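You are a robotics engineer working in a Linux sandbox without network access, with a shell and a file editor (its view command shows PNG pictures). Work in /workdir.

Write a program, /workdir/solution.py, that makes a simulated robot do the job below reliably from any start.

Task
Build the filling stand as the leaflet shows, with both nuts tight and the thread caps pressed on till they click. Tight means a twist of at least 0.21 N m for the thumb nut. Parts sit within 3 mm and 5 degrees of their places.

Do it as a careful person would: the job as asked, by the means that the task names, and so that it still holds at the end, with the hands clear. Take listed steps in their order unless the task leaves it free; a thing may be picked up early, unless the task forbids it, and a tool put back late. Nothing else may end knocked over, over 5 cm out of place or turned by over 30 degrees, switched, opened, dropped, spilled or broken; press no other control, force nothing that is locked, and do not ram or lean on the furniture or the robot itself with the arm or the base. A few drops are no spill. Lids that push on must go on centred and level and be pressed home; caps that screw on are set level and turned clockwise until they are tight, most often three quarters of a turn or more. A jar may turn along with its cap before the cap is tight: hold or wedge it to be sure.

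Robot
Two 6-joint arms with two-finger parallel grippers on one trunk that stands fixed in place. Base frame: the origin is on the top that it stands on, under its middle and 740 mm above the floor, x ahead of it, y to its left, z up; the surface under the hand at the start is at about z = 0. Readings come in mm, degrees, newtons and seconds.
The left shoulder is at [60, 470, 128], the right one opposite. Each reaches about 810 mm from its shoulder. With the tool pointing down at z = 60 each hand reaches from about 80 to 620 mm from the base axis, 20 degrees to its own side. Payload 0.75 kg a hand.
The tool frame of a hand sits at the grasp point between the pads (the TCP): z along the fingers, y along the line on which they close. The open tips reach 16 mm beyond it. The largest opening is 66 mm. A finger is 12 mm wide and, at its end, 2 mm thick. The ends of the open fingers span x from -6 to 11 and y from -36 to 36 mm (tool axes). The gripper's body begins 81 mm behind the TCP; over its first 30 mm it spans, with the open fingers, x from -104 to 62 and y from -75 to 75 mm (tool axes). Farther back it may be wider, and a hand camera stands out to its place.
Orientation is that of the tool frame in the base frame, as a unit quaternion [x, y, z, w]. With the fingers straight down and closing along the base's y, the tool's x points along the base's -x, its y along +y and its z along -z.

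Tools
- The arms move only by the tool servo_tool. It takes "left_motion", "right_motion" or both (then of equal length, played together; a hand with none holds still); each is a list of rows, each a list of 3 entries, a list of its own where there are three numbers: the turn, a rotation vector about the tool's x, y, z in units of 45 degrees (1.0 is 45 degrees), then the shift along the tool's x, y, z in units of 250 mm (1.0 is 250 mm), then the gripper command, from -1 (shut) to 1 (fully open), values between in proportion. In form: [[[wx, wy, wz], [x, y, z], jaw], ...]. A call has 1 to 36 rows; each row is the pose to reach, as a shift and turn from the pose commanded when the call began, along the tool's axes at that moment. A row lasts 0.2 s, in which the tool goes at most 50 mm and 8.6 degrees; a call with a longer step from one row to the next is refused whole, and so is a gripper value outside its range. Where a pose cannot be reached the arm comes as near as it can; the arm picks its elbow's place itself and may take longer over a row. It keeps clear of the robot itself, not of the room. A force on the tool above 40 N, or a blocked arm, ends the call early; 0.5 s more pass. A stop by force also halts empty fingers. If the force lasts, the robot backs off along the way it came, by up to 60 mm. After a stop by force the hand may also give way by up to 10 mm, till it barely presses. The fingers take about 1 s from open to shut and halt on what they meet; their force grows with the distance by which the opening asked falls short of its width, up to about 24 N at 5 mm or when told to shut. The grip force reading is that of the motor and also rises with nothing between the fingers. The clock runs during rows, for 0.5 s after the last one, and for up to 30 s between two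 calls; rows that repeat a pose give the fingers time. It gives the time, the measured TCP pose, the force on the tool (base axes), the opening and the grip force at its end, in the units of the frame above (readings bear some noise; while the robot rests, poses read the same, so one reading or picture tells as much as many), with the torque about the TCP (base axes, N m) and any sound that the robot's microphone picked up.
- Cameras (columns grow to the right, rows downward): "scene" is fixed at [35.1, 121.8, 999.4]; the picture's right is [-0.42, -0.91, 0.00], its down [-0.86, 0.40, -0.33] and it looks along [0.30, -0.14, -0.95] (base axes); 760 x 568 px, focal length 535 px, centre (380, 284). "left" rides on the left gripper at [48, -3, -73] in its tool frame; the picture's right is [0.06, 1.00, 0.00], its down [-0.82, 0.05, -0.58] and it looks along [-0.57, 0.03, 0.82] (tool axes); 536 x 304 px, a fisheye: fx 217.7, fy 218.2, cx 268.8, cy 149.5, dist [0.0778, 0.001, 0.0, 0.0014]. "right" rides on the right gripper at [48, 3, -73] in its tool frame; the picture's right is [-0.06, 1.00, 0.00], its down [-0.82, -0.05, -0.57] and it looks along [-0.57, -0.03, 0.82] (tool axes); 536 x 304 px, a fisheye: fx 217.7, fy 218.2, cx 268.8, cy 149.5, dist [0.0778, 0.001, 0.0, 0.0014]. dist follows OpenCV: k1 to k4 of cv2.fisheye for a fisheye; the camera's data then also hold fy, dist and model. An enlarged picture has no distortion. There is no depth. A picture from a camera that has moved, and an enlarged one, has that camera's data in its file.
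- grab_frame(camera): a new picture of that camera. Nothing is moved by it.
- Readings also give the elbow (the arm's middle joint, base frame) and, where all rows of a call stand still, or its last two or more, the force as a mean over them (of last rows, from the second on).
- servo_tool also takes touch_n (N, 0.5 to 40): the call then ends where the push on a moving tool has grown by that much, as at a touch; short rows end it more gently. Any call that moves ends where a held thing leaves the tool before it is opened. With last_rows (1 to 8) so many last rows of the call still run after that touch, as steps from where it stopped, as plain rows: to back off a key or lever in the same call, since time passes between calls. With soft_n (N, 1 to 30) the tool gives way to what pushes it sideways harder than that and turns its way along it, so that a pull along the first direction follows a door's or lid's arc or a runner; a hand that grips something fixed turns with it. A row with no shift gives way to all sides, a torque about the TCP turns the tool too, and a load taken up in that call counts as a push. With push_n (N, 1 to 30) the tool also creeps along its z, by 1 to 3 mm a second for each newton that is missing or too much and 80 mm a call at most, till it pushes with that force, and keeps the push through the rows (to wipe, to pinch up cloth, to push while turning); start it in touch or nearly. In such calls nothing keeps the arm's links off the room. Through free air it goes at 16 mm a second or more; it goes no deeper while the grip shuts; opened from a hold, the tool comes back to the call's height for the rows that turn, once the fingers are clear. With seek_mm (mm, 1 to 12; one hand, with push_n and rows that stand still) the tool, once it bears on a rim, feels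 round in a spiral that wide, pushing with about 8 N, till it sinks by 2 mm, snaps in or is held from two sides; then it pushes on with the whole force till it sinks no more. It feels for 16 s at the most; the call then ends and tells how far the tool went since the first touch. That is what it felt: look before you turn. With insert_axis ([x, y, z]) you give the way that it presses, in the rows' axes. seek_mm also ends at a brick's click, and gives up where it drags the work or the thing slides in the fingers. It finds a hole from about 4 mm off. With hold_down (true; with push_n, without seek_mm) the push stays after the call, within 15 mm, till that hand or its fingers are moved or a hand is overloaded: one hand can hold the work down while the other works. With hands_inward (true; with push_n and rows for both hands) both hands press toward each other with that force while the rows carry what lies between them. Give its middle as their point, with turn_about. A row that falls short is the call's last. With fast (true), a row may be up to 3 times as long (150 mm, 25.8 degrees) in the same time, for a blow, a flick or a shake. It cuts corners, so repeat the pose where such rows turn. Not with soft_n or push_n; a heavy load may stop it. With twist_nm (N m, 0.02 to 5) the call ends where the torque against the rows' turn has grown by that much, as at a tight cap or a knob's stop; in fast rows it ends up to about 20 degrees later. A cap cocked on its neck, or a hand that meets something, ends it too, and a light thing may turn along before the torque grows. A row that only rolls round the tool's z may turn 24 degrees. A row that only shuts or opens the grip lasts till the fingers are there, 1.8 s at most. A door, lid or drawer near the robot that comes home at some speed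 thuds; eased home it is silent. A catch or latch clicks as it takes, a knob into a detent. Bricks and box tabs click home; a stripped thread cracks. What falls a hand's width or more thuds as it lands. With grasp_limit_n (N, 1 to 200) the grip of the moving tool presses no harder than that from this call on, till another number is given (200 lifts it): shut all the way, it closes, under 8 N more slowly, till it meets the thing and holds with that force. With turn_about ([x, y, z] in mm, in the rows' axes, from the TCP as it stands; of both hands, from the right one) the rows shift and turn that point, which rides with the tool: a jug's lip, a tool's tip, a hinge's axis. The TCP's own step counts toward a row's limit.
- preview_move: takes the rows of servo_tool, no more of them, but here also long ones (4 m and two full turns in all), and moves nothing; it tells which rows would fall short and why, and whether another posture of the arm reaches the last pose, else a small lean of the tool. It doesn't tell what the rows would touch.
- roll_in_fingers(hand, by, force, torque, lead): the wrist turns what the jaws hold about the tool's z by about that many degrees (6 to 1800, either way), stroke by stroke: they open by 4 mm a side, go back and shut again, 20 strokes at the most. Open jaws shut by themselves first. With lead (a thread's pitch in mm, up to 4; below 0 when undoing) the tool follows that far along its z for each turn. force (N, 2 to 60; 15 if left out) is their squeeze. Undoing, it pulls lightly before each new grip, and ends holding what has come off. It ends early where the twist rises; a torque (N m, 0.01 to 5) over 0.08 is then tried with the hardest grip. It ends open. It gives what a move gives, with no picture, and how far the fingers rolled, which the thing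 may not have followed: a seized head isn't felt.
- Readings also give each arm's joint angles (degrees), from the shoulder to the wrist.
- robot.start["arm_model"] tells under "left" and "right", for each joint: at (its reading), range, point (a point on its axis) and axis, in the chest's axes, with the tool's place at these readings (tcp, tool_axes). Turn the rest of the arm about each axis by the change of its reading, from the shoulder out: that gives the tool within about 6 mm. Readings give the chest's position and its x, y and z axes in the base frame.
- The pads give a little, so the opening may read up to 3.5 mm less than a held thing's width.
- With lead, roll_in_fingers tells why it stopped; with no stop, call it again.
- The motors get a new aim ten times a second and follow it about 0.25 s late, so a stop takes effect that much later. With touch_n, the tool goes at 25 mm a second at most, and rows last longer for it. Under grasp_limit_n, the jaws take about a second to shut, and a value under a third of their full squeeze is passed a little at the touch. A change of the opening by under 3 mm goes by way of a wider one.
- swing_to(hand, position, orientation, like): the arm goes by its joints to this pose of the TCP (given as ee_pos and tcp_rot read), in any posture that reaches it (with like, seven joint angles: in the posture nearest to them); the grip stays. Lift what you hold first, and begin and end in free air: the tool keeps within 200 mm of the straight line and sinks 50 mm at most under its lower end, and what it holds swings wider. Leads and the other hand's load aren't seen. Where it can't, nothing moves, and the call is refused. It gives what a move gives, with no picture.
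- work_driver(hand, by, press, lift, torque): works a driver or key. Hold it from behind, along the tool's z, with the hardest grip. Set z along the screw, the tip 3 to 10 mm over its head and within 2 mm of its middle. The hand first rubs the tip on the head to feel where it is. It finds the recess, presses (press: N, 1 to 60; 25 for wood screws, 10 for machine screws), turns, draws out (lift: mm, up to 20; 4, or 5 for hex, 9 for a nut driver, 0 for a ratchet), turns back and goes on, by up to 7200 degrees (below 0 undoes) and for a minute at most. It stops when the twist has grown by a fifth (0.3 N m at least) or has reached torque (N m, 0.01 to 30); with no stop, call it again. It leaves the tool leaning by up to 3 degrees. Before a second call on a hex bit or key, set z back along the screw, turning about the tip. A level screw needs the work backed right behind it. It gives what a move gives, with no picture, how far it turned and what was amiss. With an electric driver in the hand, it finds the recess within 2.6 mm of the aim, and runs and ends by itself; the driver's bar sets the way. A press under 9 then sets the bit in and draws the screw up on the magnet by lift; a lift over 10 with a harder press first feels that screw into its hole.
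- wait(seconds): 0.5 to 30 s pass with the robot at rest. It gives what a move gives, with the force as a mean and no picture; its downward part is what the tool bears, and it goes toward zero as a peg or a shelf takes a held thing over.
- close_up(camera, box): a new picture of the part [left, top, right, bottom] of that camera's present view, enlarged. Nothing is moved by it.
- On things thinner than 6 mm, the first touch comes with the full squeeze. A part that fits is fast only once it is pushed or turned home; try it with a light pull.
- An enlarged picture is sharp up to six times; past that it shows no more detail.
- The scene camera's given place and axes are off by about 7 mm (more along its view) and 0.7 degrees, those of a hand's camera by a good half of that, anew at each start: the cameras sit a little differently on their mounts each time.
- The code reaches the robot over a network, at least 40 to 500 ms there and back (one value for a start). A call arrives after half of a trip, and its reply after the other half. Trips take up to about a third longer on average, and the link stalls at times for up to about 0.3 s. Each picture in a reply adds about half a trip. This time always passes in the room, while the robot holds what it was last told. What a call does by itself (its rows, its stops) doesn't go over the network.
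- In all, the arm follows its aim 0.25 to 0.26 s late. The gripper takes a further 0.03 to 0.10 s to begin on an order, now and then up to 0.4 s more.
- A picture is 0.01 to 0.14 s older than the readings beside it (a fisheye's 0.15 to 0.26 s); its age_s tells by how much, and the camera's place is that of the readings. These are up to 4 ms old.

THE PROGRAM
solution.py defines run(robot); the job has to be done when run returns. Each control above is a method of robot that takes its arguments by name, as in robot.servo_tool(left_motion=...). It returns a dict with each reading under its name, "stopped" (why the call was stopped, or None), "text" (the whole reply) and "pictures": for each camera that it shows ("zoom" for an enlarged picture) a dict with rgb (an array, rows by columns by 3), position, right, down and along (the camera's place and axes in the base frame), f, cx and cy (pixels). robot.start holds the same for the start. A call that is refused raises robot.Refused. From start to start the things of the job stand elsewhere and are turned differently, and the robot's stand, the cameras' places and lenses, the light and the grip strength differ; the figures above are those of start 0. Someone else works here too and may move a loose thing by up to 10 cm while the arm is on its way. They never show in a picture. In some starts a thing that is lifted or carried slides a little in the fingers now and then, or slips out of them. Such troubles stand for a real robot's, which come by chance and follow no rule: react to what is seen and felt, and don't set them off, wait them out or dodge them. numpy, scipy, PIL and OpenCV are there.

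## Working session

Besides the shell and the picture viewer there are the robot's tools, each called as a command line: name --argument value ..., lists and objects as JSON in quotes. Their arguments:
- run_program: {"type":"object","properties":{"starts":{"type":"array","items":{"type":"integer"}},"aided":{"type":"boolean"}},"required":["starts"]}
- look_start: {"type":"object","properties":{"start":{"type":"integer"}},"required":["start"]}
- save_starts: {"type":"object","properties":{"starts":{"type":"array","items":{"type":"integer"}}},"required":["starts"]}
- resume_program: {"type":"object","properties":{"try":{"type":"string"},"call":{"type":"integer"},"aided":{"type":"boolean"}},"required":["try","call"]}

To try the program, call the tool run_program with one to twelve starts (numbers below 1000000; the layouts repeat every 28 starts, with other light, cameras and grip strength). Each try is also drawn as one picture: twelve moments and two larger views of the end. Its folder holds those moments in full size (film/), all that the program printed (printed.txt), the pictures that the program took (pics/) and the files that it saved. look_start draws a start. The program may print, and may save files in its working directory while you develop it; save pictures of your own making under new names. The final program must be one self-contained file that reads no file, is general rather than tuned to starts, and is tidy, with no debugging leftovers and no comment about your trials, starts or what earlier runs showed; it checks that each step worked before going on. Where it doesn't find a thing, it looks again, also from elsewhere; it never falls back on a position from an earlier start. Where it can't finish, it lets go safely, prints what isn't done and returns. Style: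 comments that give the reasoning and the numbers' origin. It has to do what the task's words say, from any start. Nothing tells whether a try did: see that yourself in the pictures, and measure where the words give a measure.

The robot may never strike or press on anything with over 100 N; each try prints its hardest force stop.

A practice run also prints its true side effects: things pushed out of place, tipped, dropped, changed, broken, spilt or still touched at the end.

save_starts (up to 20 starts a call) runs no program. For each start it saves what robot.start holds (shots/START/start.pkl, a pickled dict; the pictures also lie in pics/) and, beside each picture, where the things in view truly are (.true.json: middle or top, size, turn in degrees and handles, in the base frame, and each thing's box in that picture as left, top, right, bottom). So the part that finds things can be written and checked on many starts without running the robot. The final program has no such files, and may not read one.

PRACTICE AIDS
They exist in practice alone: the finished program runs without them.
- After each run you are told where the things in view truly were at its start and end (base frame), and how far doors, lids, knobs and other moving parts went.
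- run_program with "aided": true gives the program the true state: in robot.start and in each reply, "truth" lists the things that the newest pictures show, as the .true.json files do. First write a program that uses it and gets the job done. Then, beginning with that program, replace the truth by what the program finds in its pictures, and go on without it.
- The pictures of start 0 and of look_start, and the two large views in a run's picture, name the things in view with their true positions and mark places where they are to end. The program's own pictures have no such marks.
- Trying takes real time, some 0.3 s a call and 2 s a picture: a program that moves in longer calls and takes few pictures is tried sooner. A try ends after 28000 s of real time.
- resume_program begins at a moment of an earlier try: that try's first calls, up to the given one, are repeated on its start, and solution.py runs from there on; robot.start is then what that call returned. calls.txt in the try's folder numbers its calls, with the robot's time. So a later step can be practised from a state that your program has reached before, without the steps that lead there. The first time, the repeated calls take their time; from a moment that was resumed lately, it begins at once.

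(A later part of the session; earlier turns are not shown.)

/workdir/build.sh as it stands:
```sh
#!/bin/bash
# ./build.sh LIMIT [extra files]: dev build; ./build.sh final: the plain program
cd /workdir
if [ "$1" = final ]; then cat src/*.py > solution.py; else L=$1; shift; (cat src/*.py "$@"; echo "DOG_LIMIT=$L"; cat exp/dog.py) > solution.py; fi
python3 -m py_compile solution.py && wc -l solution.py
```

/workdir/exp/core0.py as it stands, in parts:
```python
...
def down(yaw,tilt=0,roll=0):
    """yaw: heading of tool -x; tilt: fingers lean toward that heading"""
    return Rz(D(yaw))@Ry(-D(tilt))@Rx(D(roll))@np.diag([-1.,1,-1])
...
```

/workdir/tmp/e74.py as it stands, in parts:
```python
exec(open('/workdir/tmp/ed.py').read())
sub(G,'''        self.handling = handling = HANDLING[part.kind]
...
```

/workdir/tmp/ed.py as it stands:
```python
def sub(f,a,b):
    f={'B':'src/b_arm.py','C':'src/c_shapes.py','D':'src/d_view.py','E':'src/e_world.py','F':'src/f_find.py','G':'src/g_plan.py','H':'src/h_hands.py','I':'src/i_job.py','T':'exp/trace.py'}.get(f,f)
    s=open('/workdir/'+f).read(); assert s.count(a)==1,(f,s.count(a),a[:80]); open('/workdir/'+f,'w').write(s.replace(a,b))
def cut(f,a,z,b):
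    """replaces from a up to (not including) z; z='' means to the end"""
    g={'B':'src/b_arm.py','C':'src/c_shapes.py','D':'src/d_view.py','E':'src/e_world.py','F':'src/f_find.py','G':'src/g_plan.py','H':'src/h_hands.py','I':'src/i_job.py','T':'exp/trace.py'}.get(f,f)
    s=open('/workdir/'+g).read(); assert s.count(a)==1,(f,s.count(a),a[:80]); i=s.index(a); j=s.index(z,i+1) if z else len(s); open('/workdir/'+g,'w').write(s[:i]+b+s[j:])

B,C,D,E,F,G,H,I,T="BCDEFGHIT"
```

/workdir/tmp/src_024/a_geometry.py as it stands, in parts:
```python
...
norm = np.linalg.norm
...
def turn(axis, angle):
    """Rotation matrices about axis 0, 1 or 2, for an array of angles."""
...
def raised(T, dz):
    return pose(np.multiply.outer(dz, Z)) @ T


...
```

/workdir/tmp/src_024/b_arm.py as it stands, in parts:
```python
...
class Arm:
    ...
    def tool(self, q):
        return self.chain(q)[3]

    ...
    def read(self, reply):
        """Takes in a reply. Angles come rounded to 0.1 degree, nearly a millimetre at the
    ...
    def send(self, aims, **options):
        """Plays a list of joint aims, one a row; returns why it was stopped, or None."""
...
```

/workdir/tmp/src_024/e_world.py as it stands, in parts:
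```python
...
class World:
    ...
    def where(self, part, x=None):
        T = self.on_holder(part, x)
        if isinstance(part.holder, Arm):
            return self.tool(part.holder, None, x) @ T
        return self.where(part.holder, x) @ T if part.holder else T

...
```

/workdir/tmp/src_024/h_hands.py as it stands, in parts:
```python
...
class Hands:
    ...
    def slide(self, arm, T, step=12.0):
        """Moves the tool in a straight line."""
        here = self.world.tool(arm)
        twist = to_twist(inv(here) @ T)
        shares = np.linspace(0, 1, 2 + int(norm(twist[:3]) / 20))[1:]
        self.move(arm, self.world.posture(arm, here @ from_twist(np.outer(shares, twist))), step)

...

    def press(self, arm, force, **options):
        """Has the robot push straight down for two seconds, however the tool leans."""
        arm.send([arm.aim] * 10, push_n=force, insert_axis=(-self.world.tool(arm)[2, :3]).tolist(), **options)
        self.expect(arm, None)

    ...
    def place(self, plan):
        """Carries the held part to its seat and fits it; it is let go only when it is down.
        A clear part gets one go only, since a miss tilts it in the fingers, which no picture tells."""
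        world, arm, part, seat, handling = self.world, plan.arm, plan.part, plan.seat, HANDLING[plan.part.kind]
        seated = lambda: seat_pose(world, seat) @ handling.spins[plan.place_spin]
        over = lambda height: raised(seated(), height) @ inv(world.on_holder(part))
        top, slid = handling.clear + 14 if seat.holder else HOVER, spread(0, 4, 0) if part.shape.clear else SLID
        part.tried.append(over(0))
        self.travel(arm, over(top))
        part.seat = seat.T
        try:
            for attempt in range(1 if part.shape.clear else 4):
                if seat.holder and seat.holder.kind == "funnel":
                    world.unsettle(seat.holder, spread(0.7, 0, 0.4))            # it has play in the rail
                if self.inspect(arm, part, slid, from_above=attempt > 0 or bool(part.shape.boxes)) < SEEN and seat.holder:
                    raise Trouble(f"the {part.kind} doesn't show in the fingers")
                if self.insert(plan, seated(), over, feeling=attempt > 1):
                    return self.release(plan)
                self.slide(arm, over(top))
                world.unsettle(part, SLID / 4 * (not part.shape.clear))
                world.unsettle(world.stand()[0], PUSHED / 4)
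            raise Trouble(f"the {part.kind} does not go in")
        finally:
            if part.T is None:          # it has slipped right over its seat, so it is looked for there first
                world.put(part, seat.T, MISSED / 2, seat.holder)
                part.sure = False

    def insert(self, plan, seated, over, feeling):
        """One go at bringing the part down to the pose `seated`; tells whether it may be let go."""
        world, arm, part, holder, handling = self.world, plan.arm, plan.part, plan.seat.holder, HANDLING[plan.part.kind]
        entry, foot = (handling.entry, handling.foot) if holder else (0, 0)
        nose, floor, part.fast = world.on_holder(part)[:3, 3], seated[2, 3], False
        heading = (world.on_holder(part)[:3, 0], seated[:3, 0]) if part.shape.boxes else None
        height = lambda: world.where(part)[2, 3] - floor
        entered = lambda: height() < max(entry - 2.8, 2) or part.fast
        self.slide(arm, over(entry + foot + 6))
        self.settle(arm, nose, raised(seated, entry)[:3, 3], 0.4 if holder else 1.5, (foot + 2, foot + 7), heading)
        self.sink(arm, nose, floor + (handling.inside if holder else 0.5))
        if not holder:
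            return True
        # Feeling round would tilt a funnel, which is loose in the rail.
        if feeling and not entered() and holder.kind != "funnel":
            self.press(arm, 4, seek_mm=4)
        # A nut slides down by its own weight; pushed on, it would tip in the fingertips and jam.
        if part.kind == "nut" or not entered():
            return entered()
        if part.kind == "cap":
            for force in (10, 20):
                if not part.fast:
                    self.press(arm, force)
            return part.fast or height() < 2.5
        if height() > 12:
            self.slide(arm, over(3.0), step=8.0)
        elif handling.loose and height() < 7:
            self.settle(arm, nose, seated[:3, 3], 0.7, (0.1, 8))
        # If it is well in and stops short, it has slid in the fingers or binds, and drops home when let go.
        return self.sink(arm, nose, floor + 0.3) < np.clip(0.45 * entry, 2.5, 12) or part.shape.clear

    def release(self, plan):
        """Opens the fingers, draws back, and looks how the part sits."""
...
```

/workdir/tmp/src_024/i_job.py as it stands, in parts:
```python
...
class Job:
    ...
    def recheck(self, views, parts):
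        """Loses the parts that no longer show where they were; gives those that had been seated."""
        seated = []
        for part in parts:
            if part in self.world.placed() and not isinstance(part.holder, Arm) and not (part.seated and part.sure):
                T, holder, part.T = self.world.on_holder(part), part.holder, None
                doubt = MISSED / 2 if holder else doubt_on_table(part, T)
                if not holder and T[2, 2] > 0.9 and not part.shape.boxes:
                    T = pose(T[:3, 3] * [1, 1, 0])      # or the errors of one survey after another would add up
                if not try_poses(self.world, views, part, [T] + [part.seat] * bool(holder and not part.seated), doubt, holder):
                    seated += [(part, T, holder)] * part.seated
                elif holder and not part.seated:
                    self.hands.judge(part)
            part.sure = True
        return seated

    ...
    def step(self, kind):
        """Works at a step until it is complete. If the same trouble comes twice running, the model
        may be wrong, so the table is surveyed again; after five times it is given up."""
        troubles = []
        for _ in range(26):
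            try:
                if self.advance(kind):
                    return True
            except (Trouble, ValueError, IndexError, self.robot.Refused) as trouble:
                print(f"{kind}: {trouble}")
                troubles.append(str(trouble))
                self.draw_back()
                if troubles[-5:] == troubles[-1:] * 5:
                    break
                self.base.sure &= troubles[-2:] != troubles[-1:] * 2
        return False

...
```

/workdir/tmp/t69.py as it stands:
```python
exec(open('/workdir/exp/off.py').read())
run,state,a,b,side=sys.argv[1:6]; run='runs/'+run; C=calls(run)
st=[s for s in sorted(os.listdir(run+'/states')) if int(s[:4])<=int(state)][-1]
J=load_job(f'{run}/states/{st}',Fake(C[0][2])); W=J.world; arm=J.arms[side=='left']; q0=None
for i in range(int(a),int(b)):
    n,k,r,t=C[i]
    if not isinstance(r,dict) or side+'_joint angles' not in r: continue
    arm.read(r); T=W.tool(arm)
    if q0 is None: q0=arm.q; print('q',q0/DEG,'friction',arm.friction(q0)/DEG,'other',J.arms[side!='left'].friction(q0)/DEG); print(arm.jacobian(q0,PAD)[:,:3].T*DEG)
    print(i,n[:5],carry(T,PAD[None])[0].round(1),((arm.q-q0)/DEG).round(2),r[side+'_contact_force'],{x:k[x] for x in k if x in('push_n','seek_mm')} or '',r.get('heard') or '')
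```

View /workdir/tmp/m.png

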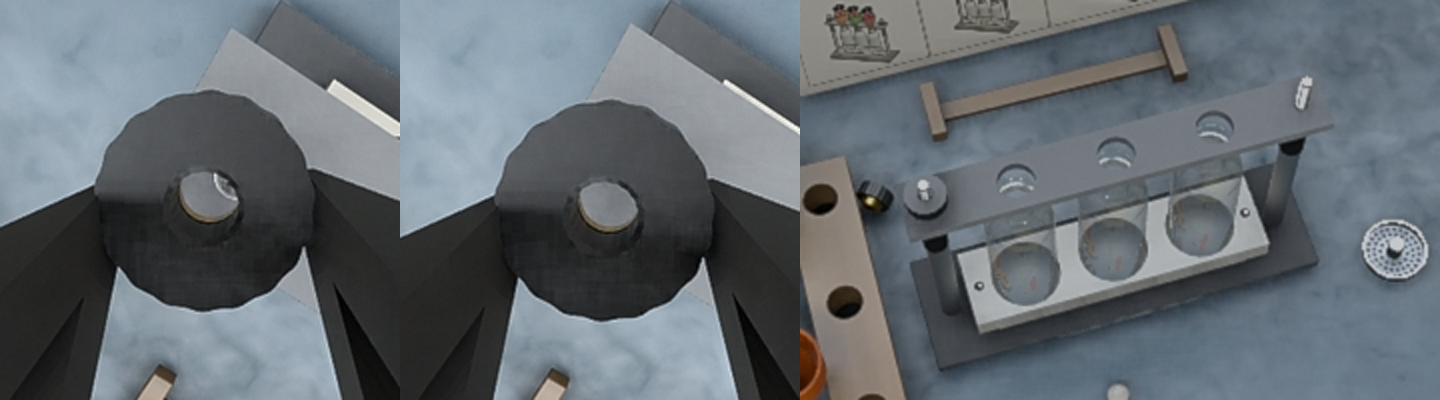

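```bash
cd /workdir; export OMP_NUM_THREADS=1; grep -c "press 4" runs/01[78]_*/trace.txt runs/02[123]_*/trace.txt | grep -v ":0"; cat > tmp/e75.py <<'EOF'
exec(open('/workdir/tmp/ed.py').read())
sub(H,'''    def press(self, arm, force, **options):
        """Has the robot push straight down for two seconds, however the tool leans."""
        arm.send([arm.aim] * 10, push_n=force, insert_axis=(-self.world.tool(arm)[2, :3]).tolist(), **options)
''','''    def press(self, arm, force):
        """Has the robot push straight down for two seconds, however the tool leans."""
        arm.send([arm.aim] * 10, push_n=force, insert_axis=(-self.world.tool(arm)[2, :3]).tolist())
''')
sub(H,'''        """Carries the held part to its seat and fits it; it is let go only when it is down.
''','''        """Carries the held part to its seat and fits it; it is let go only when it is down. A stretched
        elbow twitches by a millimetre or two, which spoils every other go at a stud, so there are many.
''')
sub(H,'''range(1 if part.shape.clear else 4):''','''range(1 if part.shape.clear else 8):''')
sub(H,'''                if self.insert(plan, seated(), over, feeling=attempt > 1):
                    return self.release(plan)
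                self.slide(arm, over(top))
''','''                # From the third go on, the aim spirals outward, in case the pictures are off.
                if self.insert(plan, seated(), over, 0.7 * np.sqrt(max(attempt - 1, 0)) * turn(2, 2.4 * attempt) @ X):
                    return self.release(plan)
                self.slide(arm, raised(world.tool(arm), (over(top) - world.tool(arm))[2, 3]))
''')
sub(H,'''    def insert(self, plan, seated, over, feeling):''','''    def insert(self, plan, seated, over, aside):''')
sub(H,'''        entered = lambda: height() < max(entry - 2.8, 2) or part.fast
''','''        # A part that has gone down beside its stud is 12 mm off or more.
        entered = lambda: part.fast or (height() < max(entry - 2.8, 2) and norm((world.where(part) - seated)[:2, 3]) < 8)
''')
sub(H,'''raised(seated, entry)[:3, 3], 0.4 if holder''','''raised(seated, entry)[:3, 3] + aside, 0.4 if holder''')
sub(H,'''        # Feeling round would tilt a funnel, which is loose in the rail.
        if feeling and not entered() and holder.kind != "funnel":
            self.press(arm, 4, seek_mm=4)
''','')
sub(H,'''            return part.fast or height() < 2.5
''','''            return part.fast or (entered() and height() < 2.5)
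''')
sub(I,'''seated += [(part, T, holder)] * part.seated''','''seated += [(part, T, holder)] if part.seated else []''')
sub(I,'''            except (Trouble, ValueError, IndexError, self.robot.Refused) as trouble:
''','''            except Exception as trouble:        # whatever it is, the hands must not be left in the work
''')
EOF
python3 tmp/e75.py; grep -n "def raised" -A4 src/a_geometry.py; ./build.sh final; python3 exp/mock.py runs/014_start2 0041_tray 2>&1 | tail -3; python3 tmp/t69.py 015_start0 531 541 562 left
```

```text
runs/017_start35/trace.txt:2
runs/017_start38/trace.txt:1
59:def raised(T, dz):
60-    return pose(np.multiply.outer(dz, Z)) @ T
61-
62-
63-def from_twist(v):
1944 solution.py
tighten 95 [0.05, 0.05, 0.05, np.float64(0.05), np.float64(0.29), np.float64(0.35), np.float64(0.39), np.float64(0.42)]
The filling stand is built.
564 calls [None, None]
q [-64.29  25.49  52.19   3.61  92.2   -8.44] friction [0.18 1.12 0.38 0.18 0.2  0.19] other [0.2  1.12 0.45 0.2  0.19 0.23]
[[ 7.92  0.77 -1.09  3.28 -1.59  0.04]
 [ 4.06 -1.6   2.26  1.63  3.26  0.03]
 [-0.   -8.9  -5.71  0.22 -0.6   0.  ]]
541 servo [297.   15.6 229.7] [0. 0. 0. 0. 0. 0.] [6.4, -13.6, 7.0]  
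542 servo [296.5  17.2 229.4] [-0.01 -0.77  1.35  0.1  -0.88  0.03] [6.6, -15.3, 8.3]  
543 servo [296.8  15.8 227.3] [ 0.02 -1.1   2.36 -0.08 -2.14  0.03] [7.8, -15.7, 8.6]  
544 servo [296.5  16.  224.8] [ 0.02 -1.57  3.62 -0.12 -3.19  0.01] [8.6, -19.1, 9.6]  
545 servo [297.   16.3 228.7] [ 0.02 -2.49  4.48  0.02 -4.23  0.03] [3.4, -7.6, 1.0]  
546 servo [296.6  16.9 227.7] [ 0.03 -2.97  5.48 -0.01 -5.02  0.01] [7.5, -14.1, 7.0]  
547 servo [296.5  16.7 228.7] [ 0.01 -3.66  6.48 -0.01 -6.14  0.01] [8.1, -15.6, 7.7]  
548 servo [296.2  17.2 229.3] [-0.   -4.38  7.62 -0.01 -7.21 -0.06] [4.3, -8.6, 2.4]  
549 servo [296.2  16.9 227.6] [-0.   -4.79  8.63 -0.03 -8.26 -0.08] [8.5, -16.9, 8.2]  
550 servo [296.   17.7 229.7] [-0.   -5.59  9.61  0.01 -9.19 -0.07] [7.6, -13.8, 7.2]  
551 servo [296.1  17.4 228.7] [  0.01  -6.22  10.9   -0.02 -10.6   -0.07] [1.9, -3.1, -1.4]  
552 servo [295.8  16.9 230.8] [ -0.06  -6.91  11.73   0.01 -11.72  -0.26] [6.9, -12.2, 7.1]  
553 servo [296.4  17.  230.9] [ -0.07  -7.36  12.51   0.22 -12.61  -0.26] [4.0, -10.7, 5.9]  
554 servo [295.8  17.  230.4] [ -0.07  -7.78  13.31   0.07 -13.41  -0.09] [6.4, -11.3, 5.0]  
555 servo [296.2  17.8 230.8] [ -0.07  -8.38  14.26   0.28 -14.35  -0.08] [7.2, -13.7, 7.1]  
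556 servo [295.7  17.4 230.1] [ -0.16  -8.78  15.11   0.34 -15.31  -0.18] [7.2, -13.3, 6.6]  
557 servo [296.3  17.8 232.5] [ -0.19  -9.41  15.76   0.62 -16.13  -0.28] [6.5, -13.7, 6.7]  
558 servo [295.6  18.7 229.5] [ -0.19  -9.32  16.09   0.52 -16.05  -0.26] [0.2, 1.1, -1.7]  
559 servo [295.1  19.5 227.5] [ -0.19  -9.3   16.38   0.51 -16.03  -0.27] [-0.5, 0.3, -2.6]  
560 servo [295.2  19.4 227.3] [ -0.19  -9.3   16.42   0.51 -16.09  -0.28] [1.3, -2.8, 3.5]  
561 servo [295.4  18.8 227.3] [ -0.19  -9.28  16.43   0.5  -16.29  -0.28] [-1.1, 2.1, -1.4]  
```

```bash
cd /workdir; ls; wc -l src/*; cat src/b_arm.py
```

```text
__pycache__
build.sh
exp
mont.py
pics
runs
shots
solution.py
src
start0
tmp
    83 src/a_geometry.py
   186 src/b_arm.py
   160 src/c_shapes.py
    70 src/d_view.py
   300 src/e_world.py
   311 src/f_find.py
   276 src/g_plan.py
   324 src/h_hands.py
   234 src/i_job.py
  1944 total


# ---------------------------------------------------------------------------------------- arms

# Link lengths and joint ranges, from robot.start["arm_model"]. The ranges are cut by a few
# degrees, and the elbow's so that it never straightens (at 11 degrees), where it can't steer.
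UPPER_ARM, FOREARM, HAND = np.array([59.55, 0, 300]), 300.0, 199.7
LOWEST = np.array([-170, -95, 22, -170, -100, -170]) * DEG
HIGHEST = np.array([170, 66, 172, 170, 122, 170]) * DEG
WIDEST = 66.0
# How far each joint trails its aim (degrees, measured): by friction against the way it moves, by
# more friction per 400 mm of the hand's lever, and by sag per such lever. Arm.learn refines them.
TRAIL = np.array([[0.17, 0, 0], [0.25, 0.75, 1.15], [0.35, 0.2, 0.45], [0.2, 0, 1.3], [0.24, 0, 1.3], [0.22, 0, 0]]) * DEG
# A joint at rest sticks. A pulse of one row moves it by 2/3 of what it has beyond so many times its friction.
BREAKAWAY, PULSE_GAIN = np.array([1.8, 1.45, 1.5, 1.65, 1.75, 1.6]), 0.67


class Arm:
    """One arm, in joint angles as they are read; World knows how these differ from the truth."""

    def __init__(self, robot, side):
        self.robot, self.side = robot, side
        self.out = 1 if side == "left" else -1
        self.shoulder = np.array([60.0, 470 * self.out, 128])
        self.load, self.held = None, 0.0            # the part in the fingers, and its width there
        self.trail, self.trail_doubt = TRAIL.copy(), np.tile(np.diag([0.05, 0.07, 0.1]) ** 2 * DEG ** 2, (6, 1, 1))
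        self.breakaway = np.c_[BREAKAWAY, BREAKAWAY]
        self.read(robot.start)
        self.opening, self.aim, self.hold = self.width, None, None

    def chain(self, q):
        """Elbow, wrist, the forearm's axes and the tool's pose."""
        swivel = turn(2, q[..., 0])
        elbow = self.shoulder + swivel @ turn(1, q[..., 1]) @ UPPER_ARM
        fore = swivel @ turn(1, q[..., 1] + q[..., 2])
        wrist = elbow + FOREARM * fore[..., 2]
        R = fore @ turn(2, q[..., 3]) @ turn(1, q[..., 4]) @ turn(2, q[..., 5])
        return elbow, wrist, fore, pose(wrist + HAND * R[..., 2], R)

    def tool(self, q):
        return self.chain(q)[3]

    def jacobian(self, q, point=np.zeros(3)):
        """Per joint (rows), how a point of the tool shifts and how the tool turns."""
        elbow, wrist, fore, T = self.chain(q)
        pitch = (fore @ turn(2, q[..., 3]))[..., 1]
        axes = np.stack([Z + 0 * elbow, fore[..., 1], fore[..., 1], fore[..., 2], pitch, T[..., :3, 2]], -2)
        pivots = np.stack([self.shoulder + 0 * elbow] * 2 + [elbow] + [wrist] * 3, -2)
        return np.concatenate([np.cross(axes, carry(T, point[None]) - pivots), axes], -1)

    def lever(self, q):
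        """The lever of the hand's weight (100 mm behind the TCP) at each joint, in 400 mm."""
        return self.jacobian(q, -100 * Z)[..., 2] / 400

    def solve(self, T):
        """Joint angles for tool poses, with the elbow up and the wrist bent down; NaN out of reach."""
        d = T[..., :3, 3] - HAND * T[..., :3, 2] - self.shoulder
        out, up = np.hypot(d[..., 0], d[..., 1]), d[..., 2]
        upper, crank = norm(UPPER_ARM), np.arctan2(UPPER_ARM[0], UPPER_ARM[2])
        cosine = (out ** 2 + up ** 2 - upper ** 2 - FOREARM ** 2) / (2 * upper * FOREARM)
        fold = np.arccos(np.where(abs(cosine) < 1, cosine, np.nan))
        rise = np.arctan2(out, up) - np.arctan2(FOREARM * np.sin(fold), upper + FOREARM * cosine)
        swivel = np.arctan2(d[..., 1], d[..., 0])
        M = turn(1, -rise - fold) @ turn(2, -swivel) @ T[..., :3, :3]
        return np.stack([swivel, rise - crank, fold + crank, np.arctan2(M[..., 1, 2], M[..., 0, 2]),
                         np.arccos(np.clip(M[..., 2, 2], -1, 1)), np.arctan2(M[..., 2, 1], -M[..., 2, 0])], -1)

    def read(self, reply):
        """Takes in a reply. Angles come rounded to 0.1 degree, nearly a millimetre at the
        tool, so they are blended with the TCP's pose, which comes to 0.1 mm."""
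        get = lambda name: np.array(reply[f"{self.side}_{name}"], float)
        q = np.delete(get("joint angles"), 2) * DEG
        q[[0, 3, 5]] *= -self.out
        T, J = self.tool(q), self.jacobian(q)
        spin = Rotation.from_quat(get("tcp_rot")) * Rotation.from_matrix(T[:3, :3].T)
        miss = np.r_[get("ee_pos") - T[:3, 3], spin.as_rotvec()]
        weighted = J / np.repeat([0.08, 0.08 * DEG], 3) ** 2
        self.q = q + np.linalg.solve(weighted @ J.T + np.eye(6) / (0.05 * DEG) ** 2, weighted @ miss)
        self.width = float(get("gripper_width"))
        self.twist = -get("wrist_torque") @ T[:3, 2]        # N m, against a clockwise turn
        self.heard = reply.get("heard")

    def resting_aim(self, q):
        """The aim under which the joints stay at q with no urge to either side."""
        return q + self.trail[:, 2] * self.lever(q)

    def friction(self, q):
        return self.trail[:, 0] + self.trail[:, 1] * abs(self.lever(q))

    def regain_aim(self):
        """Rows count from the last aim, which no reading tells and which a stop or a push
        changes. A swing to where the tool already is makes it known again."""
        self.aim = self.resting_aim(self.q)
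        T, like = self.tool(self.aim), self.aim / DEG
        like[[0, 3, 5]] *= -self.out
        with contextlib.suppress(self.robot.Refused):
            self.read(self.robot.swing_to(hand=self.side, position=T[:3, 3].tolist(), like=np.insert(like, 2, 0).tolist(),
                                          orientation=Rotation.from_matrix(T[:3, :3]).as_quat().tolist()))

    def send(self, aims, **options):
        """Plays a list of joint aims, one a row; returns why it was stopped, or None."""
        if not np.isfinite(aims).all():
            return "out of reach"
        for first in range(0, len(aims), 36):
            part = np.array(aims[first:first + 36])
            steps = to_twist(inv(self.tool(self.aim)) @ self.tool(part))
            jaw = float(np.clip(2 * self.opening / WIDEST - 1, -1, 1))
            rows = [[(s[3:] / (45 * DEG)).tolist(), (s[:3] / 250).tolist(), jaw] for s in steps]
            try:
                reply = self.robot.servo_tool(**{self.side + "_motion": rows}, **options)
            except self.robot.Refused as refusal:
                self.regain_aim()
                return f"refused: {refusal}"
            self.aim = part[-1]
            self.read(reply)
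            stopped = reply["stopped"] or ("it fell short" if "out of reach" in reply["text"] else None)
            if stopped or "push_n" in options:
                self.regain_aim()
                self.heard = reply.get("heard") or self.heard
                return stopped
        return None

    def follow(self, path, step=36.0):
        """Moves through joint waypoints at so many mm a row (a degree counts as 6 mm, which
        keeps a row under its 8.6 degrees). Each joint's aim leads by what the joint will trail."""
        path = np.vstack([self.q, path])
        fine = np.vstack([np.linspace(a, b, 12, endpoint=False) for a, b in zip(path, path[1:])] + [path[-1]])
        T = self.tool(fine)
        moves = to_twist(inv(T[:-1]) @ T[1:])
        lengths = np.maximum(norm(moves[:, :3], axis=1), 6 / DEG * np.maximum(
            norm(moves[:, 3:], axis=1), abs(np.diff(fine, axis=0)).max(1)))
        way = np.r_[0, np.cumsum(lengths + 1e-9)]
        pace = np.ones(int(np.ceil(way[-1] / step)) + 2)
        pace[[0, -1]] = 0.35                     # easing in and out spares the grip a jerk
        marks = np.cumsum(pace) / pace.sum() * way[-1]
        q = np.stack([np.interp(marks, way, joint) for joint in fine.T], -1)
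        heading = np.clip(np.gradient(np.vstack([self.q, q]), axis=0)[1:] * len(q) / (0.3 * DEG), -1, 1)
        aims = self.resting_aim(q) + self.friction(q) * heading
        rows = []
        for a, b in zip([self.aim, *aims], aims):        # where a lead changes sides, a row may get too long
            shift, spin = norm(to_twist(inv(self.tool(a)) @ self.tool(b)).reshape(2, 3), axis=1)
            rows += list(np.linspace(a, b, 2 + int(max(shift / 47, spin / (8.2 * DEG))))[1:])
        stopped = self.send([*rows, aims[-1], self.resting_aim(q[-1])])
        if not stopped:
            self.learn(aims[-1], heading[-1], abs(path[-1] - path[-2]) > 1.5 * DEG)
        return stopped

    def roll(self, to, step, leaning=0.0, **options):
        """Turns the last joint alone, while the shoulder leans down with a share of its friction.
        Two more rows let it come to rest, as a picture is older than the readings beside it."""
        first = np.r_[self.resting_aim(self.q)[:3], self.aim[3:5], self.q[5]]
        first[1] += leaning * self.friction(self.q)[1]
        rows = np.linspace(first, np.r_[first[:5], to], 2 + int(abs(to - first[5]) / step))
        return self.send([*rows, rows[-1], rows[-1]], **options)

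    def aim_big_joints_at_rest(self):
        """A big joint that a move has left at the verge of slipping would be shaken loose by the next pulse."""
        self.hold = np.r_[self.resting_aim(self.q)[:3], self.aim[3:]]

    def nudge(self, change, free=True):
        """Small joint steps, by a pulse. What it takes to break loose differs with the joint,
        the way and the load, so in free air that is corrected by how far the joint went."""
        if free:
            self.aim_big_joints_at_rest()
        before, way = self.q, np.sign(change) * (abs(change) > 0.03 * DEG)
        index, friction = (np.arange(6), np.int_(way > 0)), self.friction(before)
        pulse = self.resting_aim(before) + way * self.breakaway[index] * friction + change / PULSE_GAIN
        stopped = self.send(np.where(way, [pulse, self.resting_aim(before + change)], self.hold))
        if free:
            short = way * (before + change - self.q) / friction + 0.2 * abs(way) * (way * (self.q - before) < 0.04 * DEG)
            self.breakaway[index] = np.clip(self.breakaway[index] + 0.6 * short, 0.6 * BREAKAWAY, 1.6 * BREAKAWAY)
        return stopped

    def grip(self, opening, **options):
        self.opening = opening
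        return self.send([self.aim], **options)

    def learn(self, aim, heading, moved):
        """Recursive least squares on how far each joint that moved has stayed behind."""
        for j, (way, lever) in enumerate(zip(heading, self.lever(self.q))):
            terms, P = np.array([way, way * abs(lever), lever]), self.trail_doubt[j]
            surprise = aim[j] - self.q[j] - terms @ self.trail[j]
            if moved[j] and abs(surprise) < 1.0 * DEG:
                gain = P @ terms / (terms @ P @ terms + (0.25 * DEG) ** 2)
                self.trail[j] += gain * surprise
                P -= np.outer(gain, terms @ P)
```

```bash
cd /workdir; cat src/h_hands.py
```

```text
# -------------------------------------------------------------------------------------- skills

SEEN, ABSENT = 0.3, 0.2             # the share of its edges that a part shows where it is, and where it isn't
# How far a part may have slid in the fingers, been pushed on the table, or missed its seat.
SLID, PUSHED, MISSED = spread(3, 4, 6, 3), spread(4, 0, 0, 2), spread(4, 6, 7, 2)
# How a part lies in the fingers just after the grasp. Reflections in a clear part pass for its edges
# at any small tilt, so there the grasp is trusted, and the picture tells only how far it has slid down.
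GRASPED, GRASPED_CLEAR = np.array([1, 0.4, 0.8, 0.7 * DEG, 1.5 * DEG, 0.7 * DEG]), np.array([1, 0.4, 4, 0.4 * DEG, 0.4 * DEG, 0])
SNUG = spread(0.5, 0.2, 0.1, 0.15)  # the play in a seat
PITCH, RUN_DOWN = 1.25, 7.7         # of a nut's thread; a nut slides freely down to this height
TIGHT = 0.37                        # N m: the 0.21 asked, 0.07 of friction in the reading, and a margin
STIFFNESS = 0.018 / DEG             # N m by which the twist grows as the wrist turns against a seated nut


class Hands:
    """Looking, taking a part, fitting it and making it fast, with checks at every turn."""

    def __init__(self, robot):
        self.robot = robot
        self.arms = [Arm(robot, "right"), Arm(robot, "left")]
        self.world = World(self.arms, robot.start)
        self.whole = View(robot.start["pictures"]["scene"])
        self.checked = {arm: arm.q for arm in self.arms}        # the posture at the end of the last move

    # Looking.

    def snap(self, arm, box):
        """A picture is older than its readings, so it is taken again if the arm has just sagged."""
        for _ in range(3):
            before = arm.tool(arm.q) if arm else None
            reply = self.robot.close_up(camera=arm.side if arm else "scene", box=[int(v) for v in box])
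            view = self.world.view(reply["pictures"]["zoom"], arm)
            if not arm or norm((arm.tool(arm.q) - before)[:3, 3]) < 2.5:
                break
        return view

    def look(self, arm, part):
        """A picture from the hand, some 75 degrees wide, centred on the part's row."""
        camera = self.world.tool(arm) @ self.world.mounts[arm]
        x, y, z = carry(inv(camera) @ self.world.where(part), part.shape.heart[None])[0]
        lens = self.robot.start["pictures"][arm.side]
        row = np.clip(lens["cy"] + lens["f"] * np.arctan2(y, z), 20, 284)
        return self.snap(arm, [118, row - 20, 418, row + 20])

    def overlook(self, points, margin):
        """A picture from the scene camera, enlarged to these points and so many pixels round them."""
        uv, size = self.whole.project(points), self.whole.size
        return self.snap(None, [*np.clip(uv.min(0) - margin, 0, size - 40), *np.clip(uv.max(0) + margin, 40, size)])

    def inspect(self, arm, part, doubt, from_above=False):
        """Fits a part to new pictures, after the stand if it is on it or about to be.
        Gives the share of the part that showed; a stand that doesn't show where it was is a Trouble."""
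        world = self.world
        stand = [p for p in world.stand() if part.holder and p is not part and not p.shape.clear]
        fit = lambda view: [world.refit(view, stand, PUSHED, SEEN) if stand else 0, world.refit(view, [part], doubt, SEEN)]
        shares = fit(self.look(arm, part))
        if from_above or shares[1] < SEEN or 0 < shares[0] < SEEN:
            shares = np.maximum(shares, fit(self.overlook(carry(world.where(part), part.shape.skin), 25)))
        if 0 < shares[0] < SEEN:
            stand[0].sure = False
            raise Trouble("the stand is not where it was")
        return shares[1]

    # Moving.

    def expect(self, arm, stopped):
        """After a move: a held part must still fill the fingers, and nothing must have stopped the arm."""
        part, way, self.checked[arm] = arm.load, np.linspace(self.checked[arm], arm.q, 12), arm.q
        if part and part.kind == "cap" and arm.heard and ("snap" in arm.heard or "click" in arm.heard):
            part.fast = True
        elif part and arm.width < arm.held - 4:
            part.fell = self.world.tool(arm, way) @ self.world.on_holder(part)
            arm.load = part.holder = part.T = None
            raise Trouble(f"the {part.kind} has slipped out of the fingers")
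        if stopped:
            raise Trouble(f"the {arm.side} arm was stopped: {stopped}")

    def move(self, arm, path, step=36.0):
        if not np.isfinite(path).all():
            raise Trouble(f"that is out of the {arm.side} arm's reach")
        self.expect(arm, arm.follow(path, step))

    def drive(self, arm, T):
        goal = self.world.posture(arm, T)
        self.move(arm, route(self.world, arm, goal) if np.isfinite(goal).all() else goal)

    def park(self, arm):
        """Ahead of its own foot, the arm is out of the other one's way and of the scene camera's."""
        T = pose([230, 530 * arm.out, 330], pointing_down(10 * DEG * arm.out))
        if norm((self.world.tool(arm) - T)[:3, 3]) > 30:
            self.drive(arm, T)

    def travel(self, arm, T):
        for other in self.arms:
            if other is not arm:
                self.park(other)
        self.drive(arm, T)

    def slide(self, arm, T, step=12.0):
        """Moves the tool in a straight line."""
        here = self.world.tool(arm)
        twist = to_twist(inv(here) @ T)
        shares = np.linspace(0, 1, 2 + int(norm(twist[:3]) / 20))[1:]
        self.move(arm, self.world.posture(arm, here @ from_twist(np.outer(shares, twist))), step)

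    def lift(self, arm, height, step=16.0):
        self.move(arm, climb(arm, arm.q)[1:1 + int(np.ceil(height / 20))], step=step)

    def settle(self, arm, point, target, within, heights, heading=None):
        """Brings a point of the tool over a target: within so many mm, between two heights.
        Shoulder and elbow stick and then jump by millimetres, so the wrist does the fine work.
        If the heights leave a gap, the point will sink on the arc that the shoulder alone gives.
        `heading` is a direction on the tool and the one it is to have; it counts at 100 mm."""
        for tries in range(16):
            T, J = self.world.tool(arm), arm.jacobian(self.world.true_joints(arm, arm.q), point)
            miss, change = target - carry(T, point[None])[0], np.zeros(6)
            # If it takes long, the fingertips may be resting on something, so the heights creep up.
            low, high = np.add(heights, 0.3 * max(tries - 4, 0))
            rise = 0.0 if low < -miss[2] < high else miss[2] + (low + high) / 2
            miss -= J[1, :3] / J[1, 2] * (miss[2] if heights[0] > 0 else rise)
            miss[2] = np.cross(T[:3, :3] @ heading[0], heading[1])[2] if heading else 0
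            off = norm(miss * [1, 1, 100])
            if not rise and off < within * (1 + tries / 10):
                return
            # A straight wrist can't steer both ways; then the swivel, and at last the elbow, helps.
            pair = next((p for p in ([3, 4], [0, 4]) if norm(J[p, :2], -2) > 90), [0, 2])
            joints = pair + [5] * bool(heading)
            change[joints] = np.linalg.lstsq(J[joints][:, [0, 1, 5][:len(joints)]].T, miss[:len(joints)], rcond=None)[0]
            change = change.clip(-1.5 * DEG, 1.5 * DEG)
            change[1] = np.clip(bool(rise) * (rise - change @ J[:, 2]) / J[1, 2], -1.5 * DEG, 1.5 * DEG)
            self.expect(arm, arm.nudge(change))
        if off > within + 4 or abs(rise) > 8:
            raise Trouble(f"the {arm.side} hand does not get to where it should")

    def sink(self, arm, point, height, pushes=4):
        """Lowers a point of the tool to a height by the shoulder alone. Where it lands on something,
        each further push is about 2 N harder, from some 4 N on. Gives what is left of the way."""
        left = lambda: carry(self.world.tool(arm), point[None])[0, 2] - height
        idle, lever = 0, -arm.jacobian(arm.q, point)[1, 2]
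        arm.aim_big_joints_at_rest()
        while left() > 0 and idle < pushes and not (arm.load and arm.load.fast):
            before, shoulder = left(), arm.q[1]
            self.expect(arm, arm.nudge(np.eye(6)[1] * (min(before, 2) + idle + 0.5) / lever, free=False))
            idle = idle + 1 if min(before - left(), (arm.q[1] - shoulder) * lever) < 0.3 else 0
        return left()

    def press(self, arm, force):
        """Has the robot push straight down for two seconds, however the tool leans."""
        arm.send([arm.aim] * 10, push_n=force, insert_axis=(-self.world.tool(arm)[2, :3]).tolist())
        self.expect(arm, None)

    # Handling.

    def pick(self, plan):
        world, arm, part, handling = self.world, plan.arm, plan.part, HANDLING[plan.part.kind]
        grip, width = handling.grips[plan.grip], handling.widths[plan.grip]
        grasp = lambda: world.where(part) @ handling.spins[plan.pick_spin] @ grip
        # If the part lies tilted, the hand comes in along its sides.
        above = lambda height: pose(height * unit(Z - grasp()[:3, 1] * grasp()[2, 1])) @ grasp()
        arm.opening = open_for(width)
        part.tried.append(grasp())
        self.travel(arm, above(HOVER))
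        world.unsettle(part, spread(1, 0, 0))
        if self.inspect(arm, part, PUSHED) < SEEN:
            part.sure = False
            raise Trouble(f"the {part.kind} is not where it was")
        self.slide(arm, above(1.5))
        self.settle(arm, PAD, carry(grasp(), PAD[None])[0], 1.0, (-2, 2))
        held = inv(world.tool(arm)) @ grasp() @ inv(grip)
        self.expect(arm, arm.grip(0, grasp_limit_n=handling.squeeze))
        # The pads give by up to 3.5 mm.
        if not -4.5 < arm.width - width < 2:
            met, part.sure = arm.width, False
            arm.grip(open_for(width))
            raise Trouble(f"the fingers met {met:.0f} mm instead of the {part.kind}")
        # The fingers centre it between them; along them it stays where it was.
        pads = carry(grip, PAD[None])
        held[1, 3] -= carry(held, pads)[0, 1]
        height = max(HOVER, handling.clear + 14) if part.holder else HOVER
        part.origin = part.origin if part.holder else world.where(part)
        doubt = GRASPED_CLEAR if part.shape.clear else GRASPED * [1, 1, 1, 1, 1, bool(part.shape.boxes)]
        world.put(part, held, doubt, arm, pads[0])
        arm.load, arm.held, part.seated, part.fell = part, arm.width, False, None
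        self.lift(arm, height)

    def place(self, plan):
        """Carries the held part to its seat and fits it; it is let go only when it is down. A stretched
        elbow twitches by a millimetre or two, which spoils every other go at a stud, so there are many.
        A clear part gets one go only, since a miss tilts it in the fingers, which no picture tells."""
        world, arm, part, seat, handling = self.world, plan.arm, plan.part, plan.seat, HANDLING[plan.part.kind]
        seated = lambda: seat_pose(world, seat) @ handling.spins[plan.place_spin]
        over = lambda height: raised(seated(), height) @ inv(world.on_holder(part))
        top, slid = handling.clear + 14 if seat.holder else HOVER, spread(0, 4, 0) if part.shape.clear else SLID
        part.tried.append(over(0))
        self.travel(arm, over(top))
        part.seat = seat.T
        try:
            for attempt in range(1 if part.shape.clear else 8):
                if seat.holder and seat.holder.kind == "funnel":
                    world.unsettle(seat.holder, spread(0.7, 0, 0.4))            # it has play in the rail
                if self.inspect(arm, part, slid, from_above=attempt > 0 or bool(part.shape.boxes)) < SEEN and seat.holder:
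                    raise Trouble(f"the {part.kind} doesn't show in the fingers")
                # From the third go on, the aim spirals outward, in case the pictures are off.
                if self.insert(plan, seated(), over, 0.7 * np.sqrt(max(attempt - 1, 0)) * turn(2, 2.4 * attempt) @ X):
                    return self.release(plan)
                self.slide(arm, raised(world.tool(arm), (over(top) - world.tool(arm))[2, 3]))
                world.unsettle(part, SLID / 4 * (not part.shape.clear))
                world.unsettle(world.stand()[0], PUSHED / 4)
            raise Trouble(f"the {part.kind} does not go in")
        finally:
            if part.T is None:          # it has slipped right over its seat, so it is looked for there first
                world.put(part, seat.T, MISSED / 2, seat.holder)
                part.sure = False

    def insert(self, plan, seated, over, aside):
        """One go at bringing the part down to the pose `seated`; tells whether it may be let go."""
        world, arm, part, holder, handling = self.world, plan.arm, plan.part, plan.seat.holder, HANDLING[plan.part.kind]
        entry, foot = (handling.entry, handling.foot) if holder else (0, 0)
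        nose, floor, part.fast = world.on_holder(part)[:3, 3], seated[2, 3], False
        heading = (world.on_holder(part)[:3, 0], seated[:3, 0]) if part.shape.boxes else None
        height = lambda: world.where(part)[2, 3] - floor
        # A part that has gone down beside its stud is 12 mm off or more.
        entered = lambda: part.fast or (height() < max(entry - 2.8, 2) and norm((world.where(part) - seated)[:2, 3]) < 8)
        self.slide(arm, over(entry + foot + 6))
        self.settle(arm, nose, raised(seated, entry)[:3, 3] + aside, 0.4 if holder else 1.5, (foot + 2, foot + 7), heading)
        self.sink(arm, nose, floor + (handling.inside if holder else 0.5))
        if not holder:
            return True
        # A nut slides down by its own weight; pushed on, it would tip in the fingertips and jam.
        if part.kind == "nut" or not entered():
            return entered()
        if part.kind == "cap":
            for force in (10, 20):
                if not part.fast:
                    self.press(arm, force)
            return part.fast or (entered() and height() < 2.5)
        if height() > 12:
            self.slide(arm, over(3.0), step=8.0)
        elif handling.loose and height() < 7:
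            self.settle(arm, nose, seated[:3, 3], 0.7, (0.1, 8))
        # If it is well in and stops short, it has slid in the fingers or binds, and drops home when let go.
        return self.sink(arm, nose, floor + 0.3) < np.clip(0.45 * entry, 2.5, 12) or part.shape.clear

    def release(self, plan):
        """Opens the fingers, draws back, and looks how the part sits."""
        world, arm, part, seat = self.world, plan.arm, plan.part, plan.seat
        arm.load, above = None, (inv(seat_pose(world, seat)) @ world.where(part))[2, 3]
        doubt = spread(0.7, 0.5, 0.6, 0.3 * bool(part.shape.boxes)) if seat.holder else doubt_on_table(part, seat.T)
        world.put(part, seat.T, doubt, seat.holder)
        part.sure = False
        self.expect(arm, arm.grip(open_for(HANDLING[part.kind].widths[plan.grip])))
        self.lift(arm, HOVER)
        shown = self.inspect(arm, part, MISSED, from_above=bool(part.shape.boxes))
        if shown < SEEN and above > 5:
            world.put(part, raised(seat.T, above), doubt, seat.holder)
            shown = self.inspect(arm, part, MISSED)
        part.sure = shown >= SEEN
        if seat.holder and not 0 < shown < ABSENT:
            self.judge(part)

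    def judge(self, part):
        """Notes whether a part sits in its seat as the task asks."""
        off, part.fell = inv(part.seat) @ self.world.on_holder(part), None
        if part.kind == "nut":                   # anywhere on its stud will do, as turning takes it down
            part.seated = norm(off[:2, 3]) < 3
        else:
            # A clear part is placed less exactly by a picture; but if it isn't down, it is 13 mm up.
            near = norm(off[:3, 3]) < (7 if part.shape.clear else 3)
            part.seated = part.fast if part.kind == "cap" else near and between(off[:3, 2], Z) < 4 * DEG
            if part.seated and part.kind != "funnel":    # the seat holds it more exactly than the picture tells
                self.world.put(part, part.seat, SNUG, part.holder)

    def tighten(self, nut, home):
        """Runs a nut down to its seat at height `home`, stroke by stroke. A stop on torque comes so
        late that it would drag the stand round. So the wrist turns swiftly only while the nut is
        surely free, 2.2 mm or more over its seat by the pictures, and feels its way from there."""
        world = self.world
        arm, lean, first, last = plan_strokes(world, nut)
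        start = lambda: over_nut(world, arm, nut, lean, [first])[0]
        middle = lambda: carry(world.where(nut), NUT_GRIP * Z[None])[0]
        arm.opening, reckoned, lead = open_for(28), RUN_DOWN, PITCH / (2 * np.pi)
        # At full stretch the hand can rise only on the shoulder's arc.
        self.travel(arm, world.tool(arm, start() - 2.5 * DEG * np.eye(6)[1]))
        for _ in range(int(1.5 * RUN_DOWN / lead / (last - first)) + 5):
            world.unsettle(nut, spread(0, 1.5, 0))
            if self.inspect(arm, nut, MISSED) < SEEN:
                nut.sure = False
                raise Trouble("the nut is not on its stud")
            height = world.on_holder(nut)[2, 3] - home
            window = (-2.5 - np.clip(height - 1, 0, 3), 2.5)
            if norm(carry(world.tool(arm), PAD[None] * Z)[0] - middle()) > 10:
                self.move(arm, [start()], 12.0)
            self.settle(arm, PAD * Z, middle(), 0.7, window)
            self.expect(arm, arm.grip(0, grasp_limit_n=200))
            free = min(first + (min(height, reckoned + 0.5) - 2.2) / lead, last)
            if arm.width > 22:
                # Until the thread has caught, the hand presses down; then it just follows more easily.
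                stopped = arm.roll(max(free, arm.q[5]), 8 * DEG, 1.2 if height > RUN_DOWN - 1 else 0.5, twist_nm=0.08)
                nut.fast = bool(stopped or free < last) and self.wrench(arm, last) and height < 4
            reckoned = height - (arm.q[5] - first) * lead
            arm.opening = open_for(28)
            self.expect(arm, arm.roll(arm.q[5], DEG))
            if nut.fast:
                world.put(nut, pose(nut.T[:3, 3] * [1, 1, 0] + home * Z), SNUG, nut.holder)
                return self.lift(arm, HOVER)
            self.settle(arm, PAD * Z, middle(), 2.5, (window[0], 6))
            self.expect(arm, arm.roll(first, 20 * DEG))
        raise Trouble("the nut does not get tight")

    def wrench(self, arm, last):
        """Turns on by steps, each of which could not quite bring the twist to TIGHT, until the
        nut bears that twist or the stroke ends. Once the twist rises, the stroke may go 30 degrees farther."""
        twists = [0.1]
        while arm.width > 22 and len(twists) < 45 and arm.q[5] < last + 30 * DEG * (twists[-1] > TIGHT / 2):
            step = np.clip(0.75 * (TIGHT - twists[-1]) / STIFFNESS, 2 * DEG, 14 * DEG)
            if arm.send(arm.aim + np.outer([0.5, 1, 1], step * np.eye(6)[5])):
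                break
            twists.append(arm.twist)
            # A weak grip may slip a little below the mark.
            if np.mean(twists[-2:]) > TIGHT or (len(twists) > 6 and np.mean(twists[-6:]) > TIGHT - 0.06):
                return True
        return False
```

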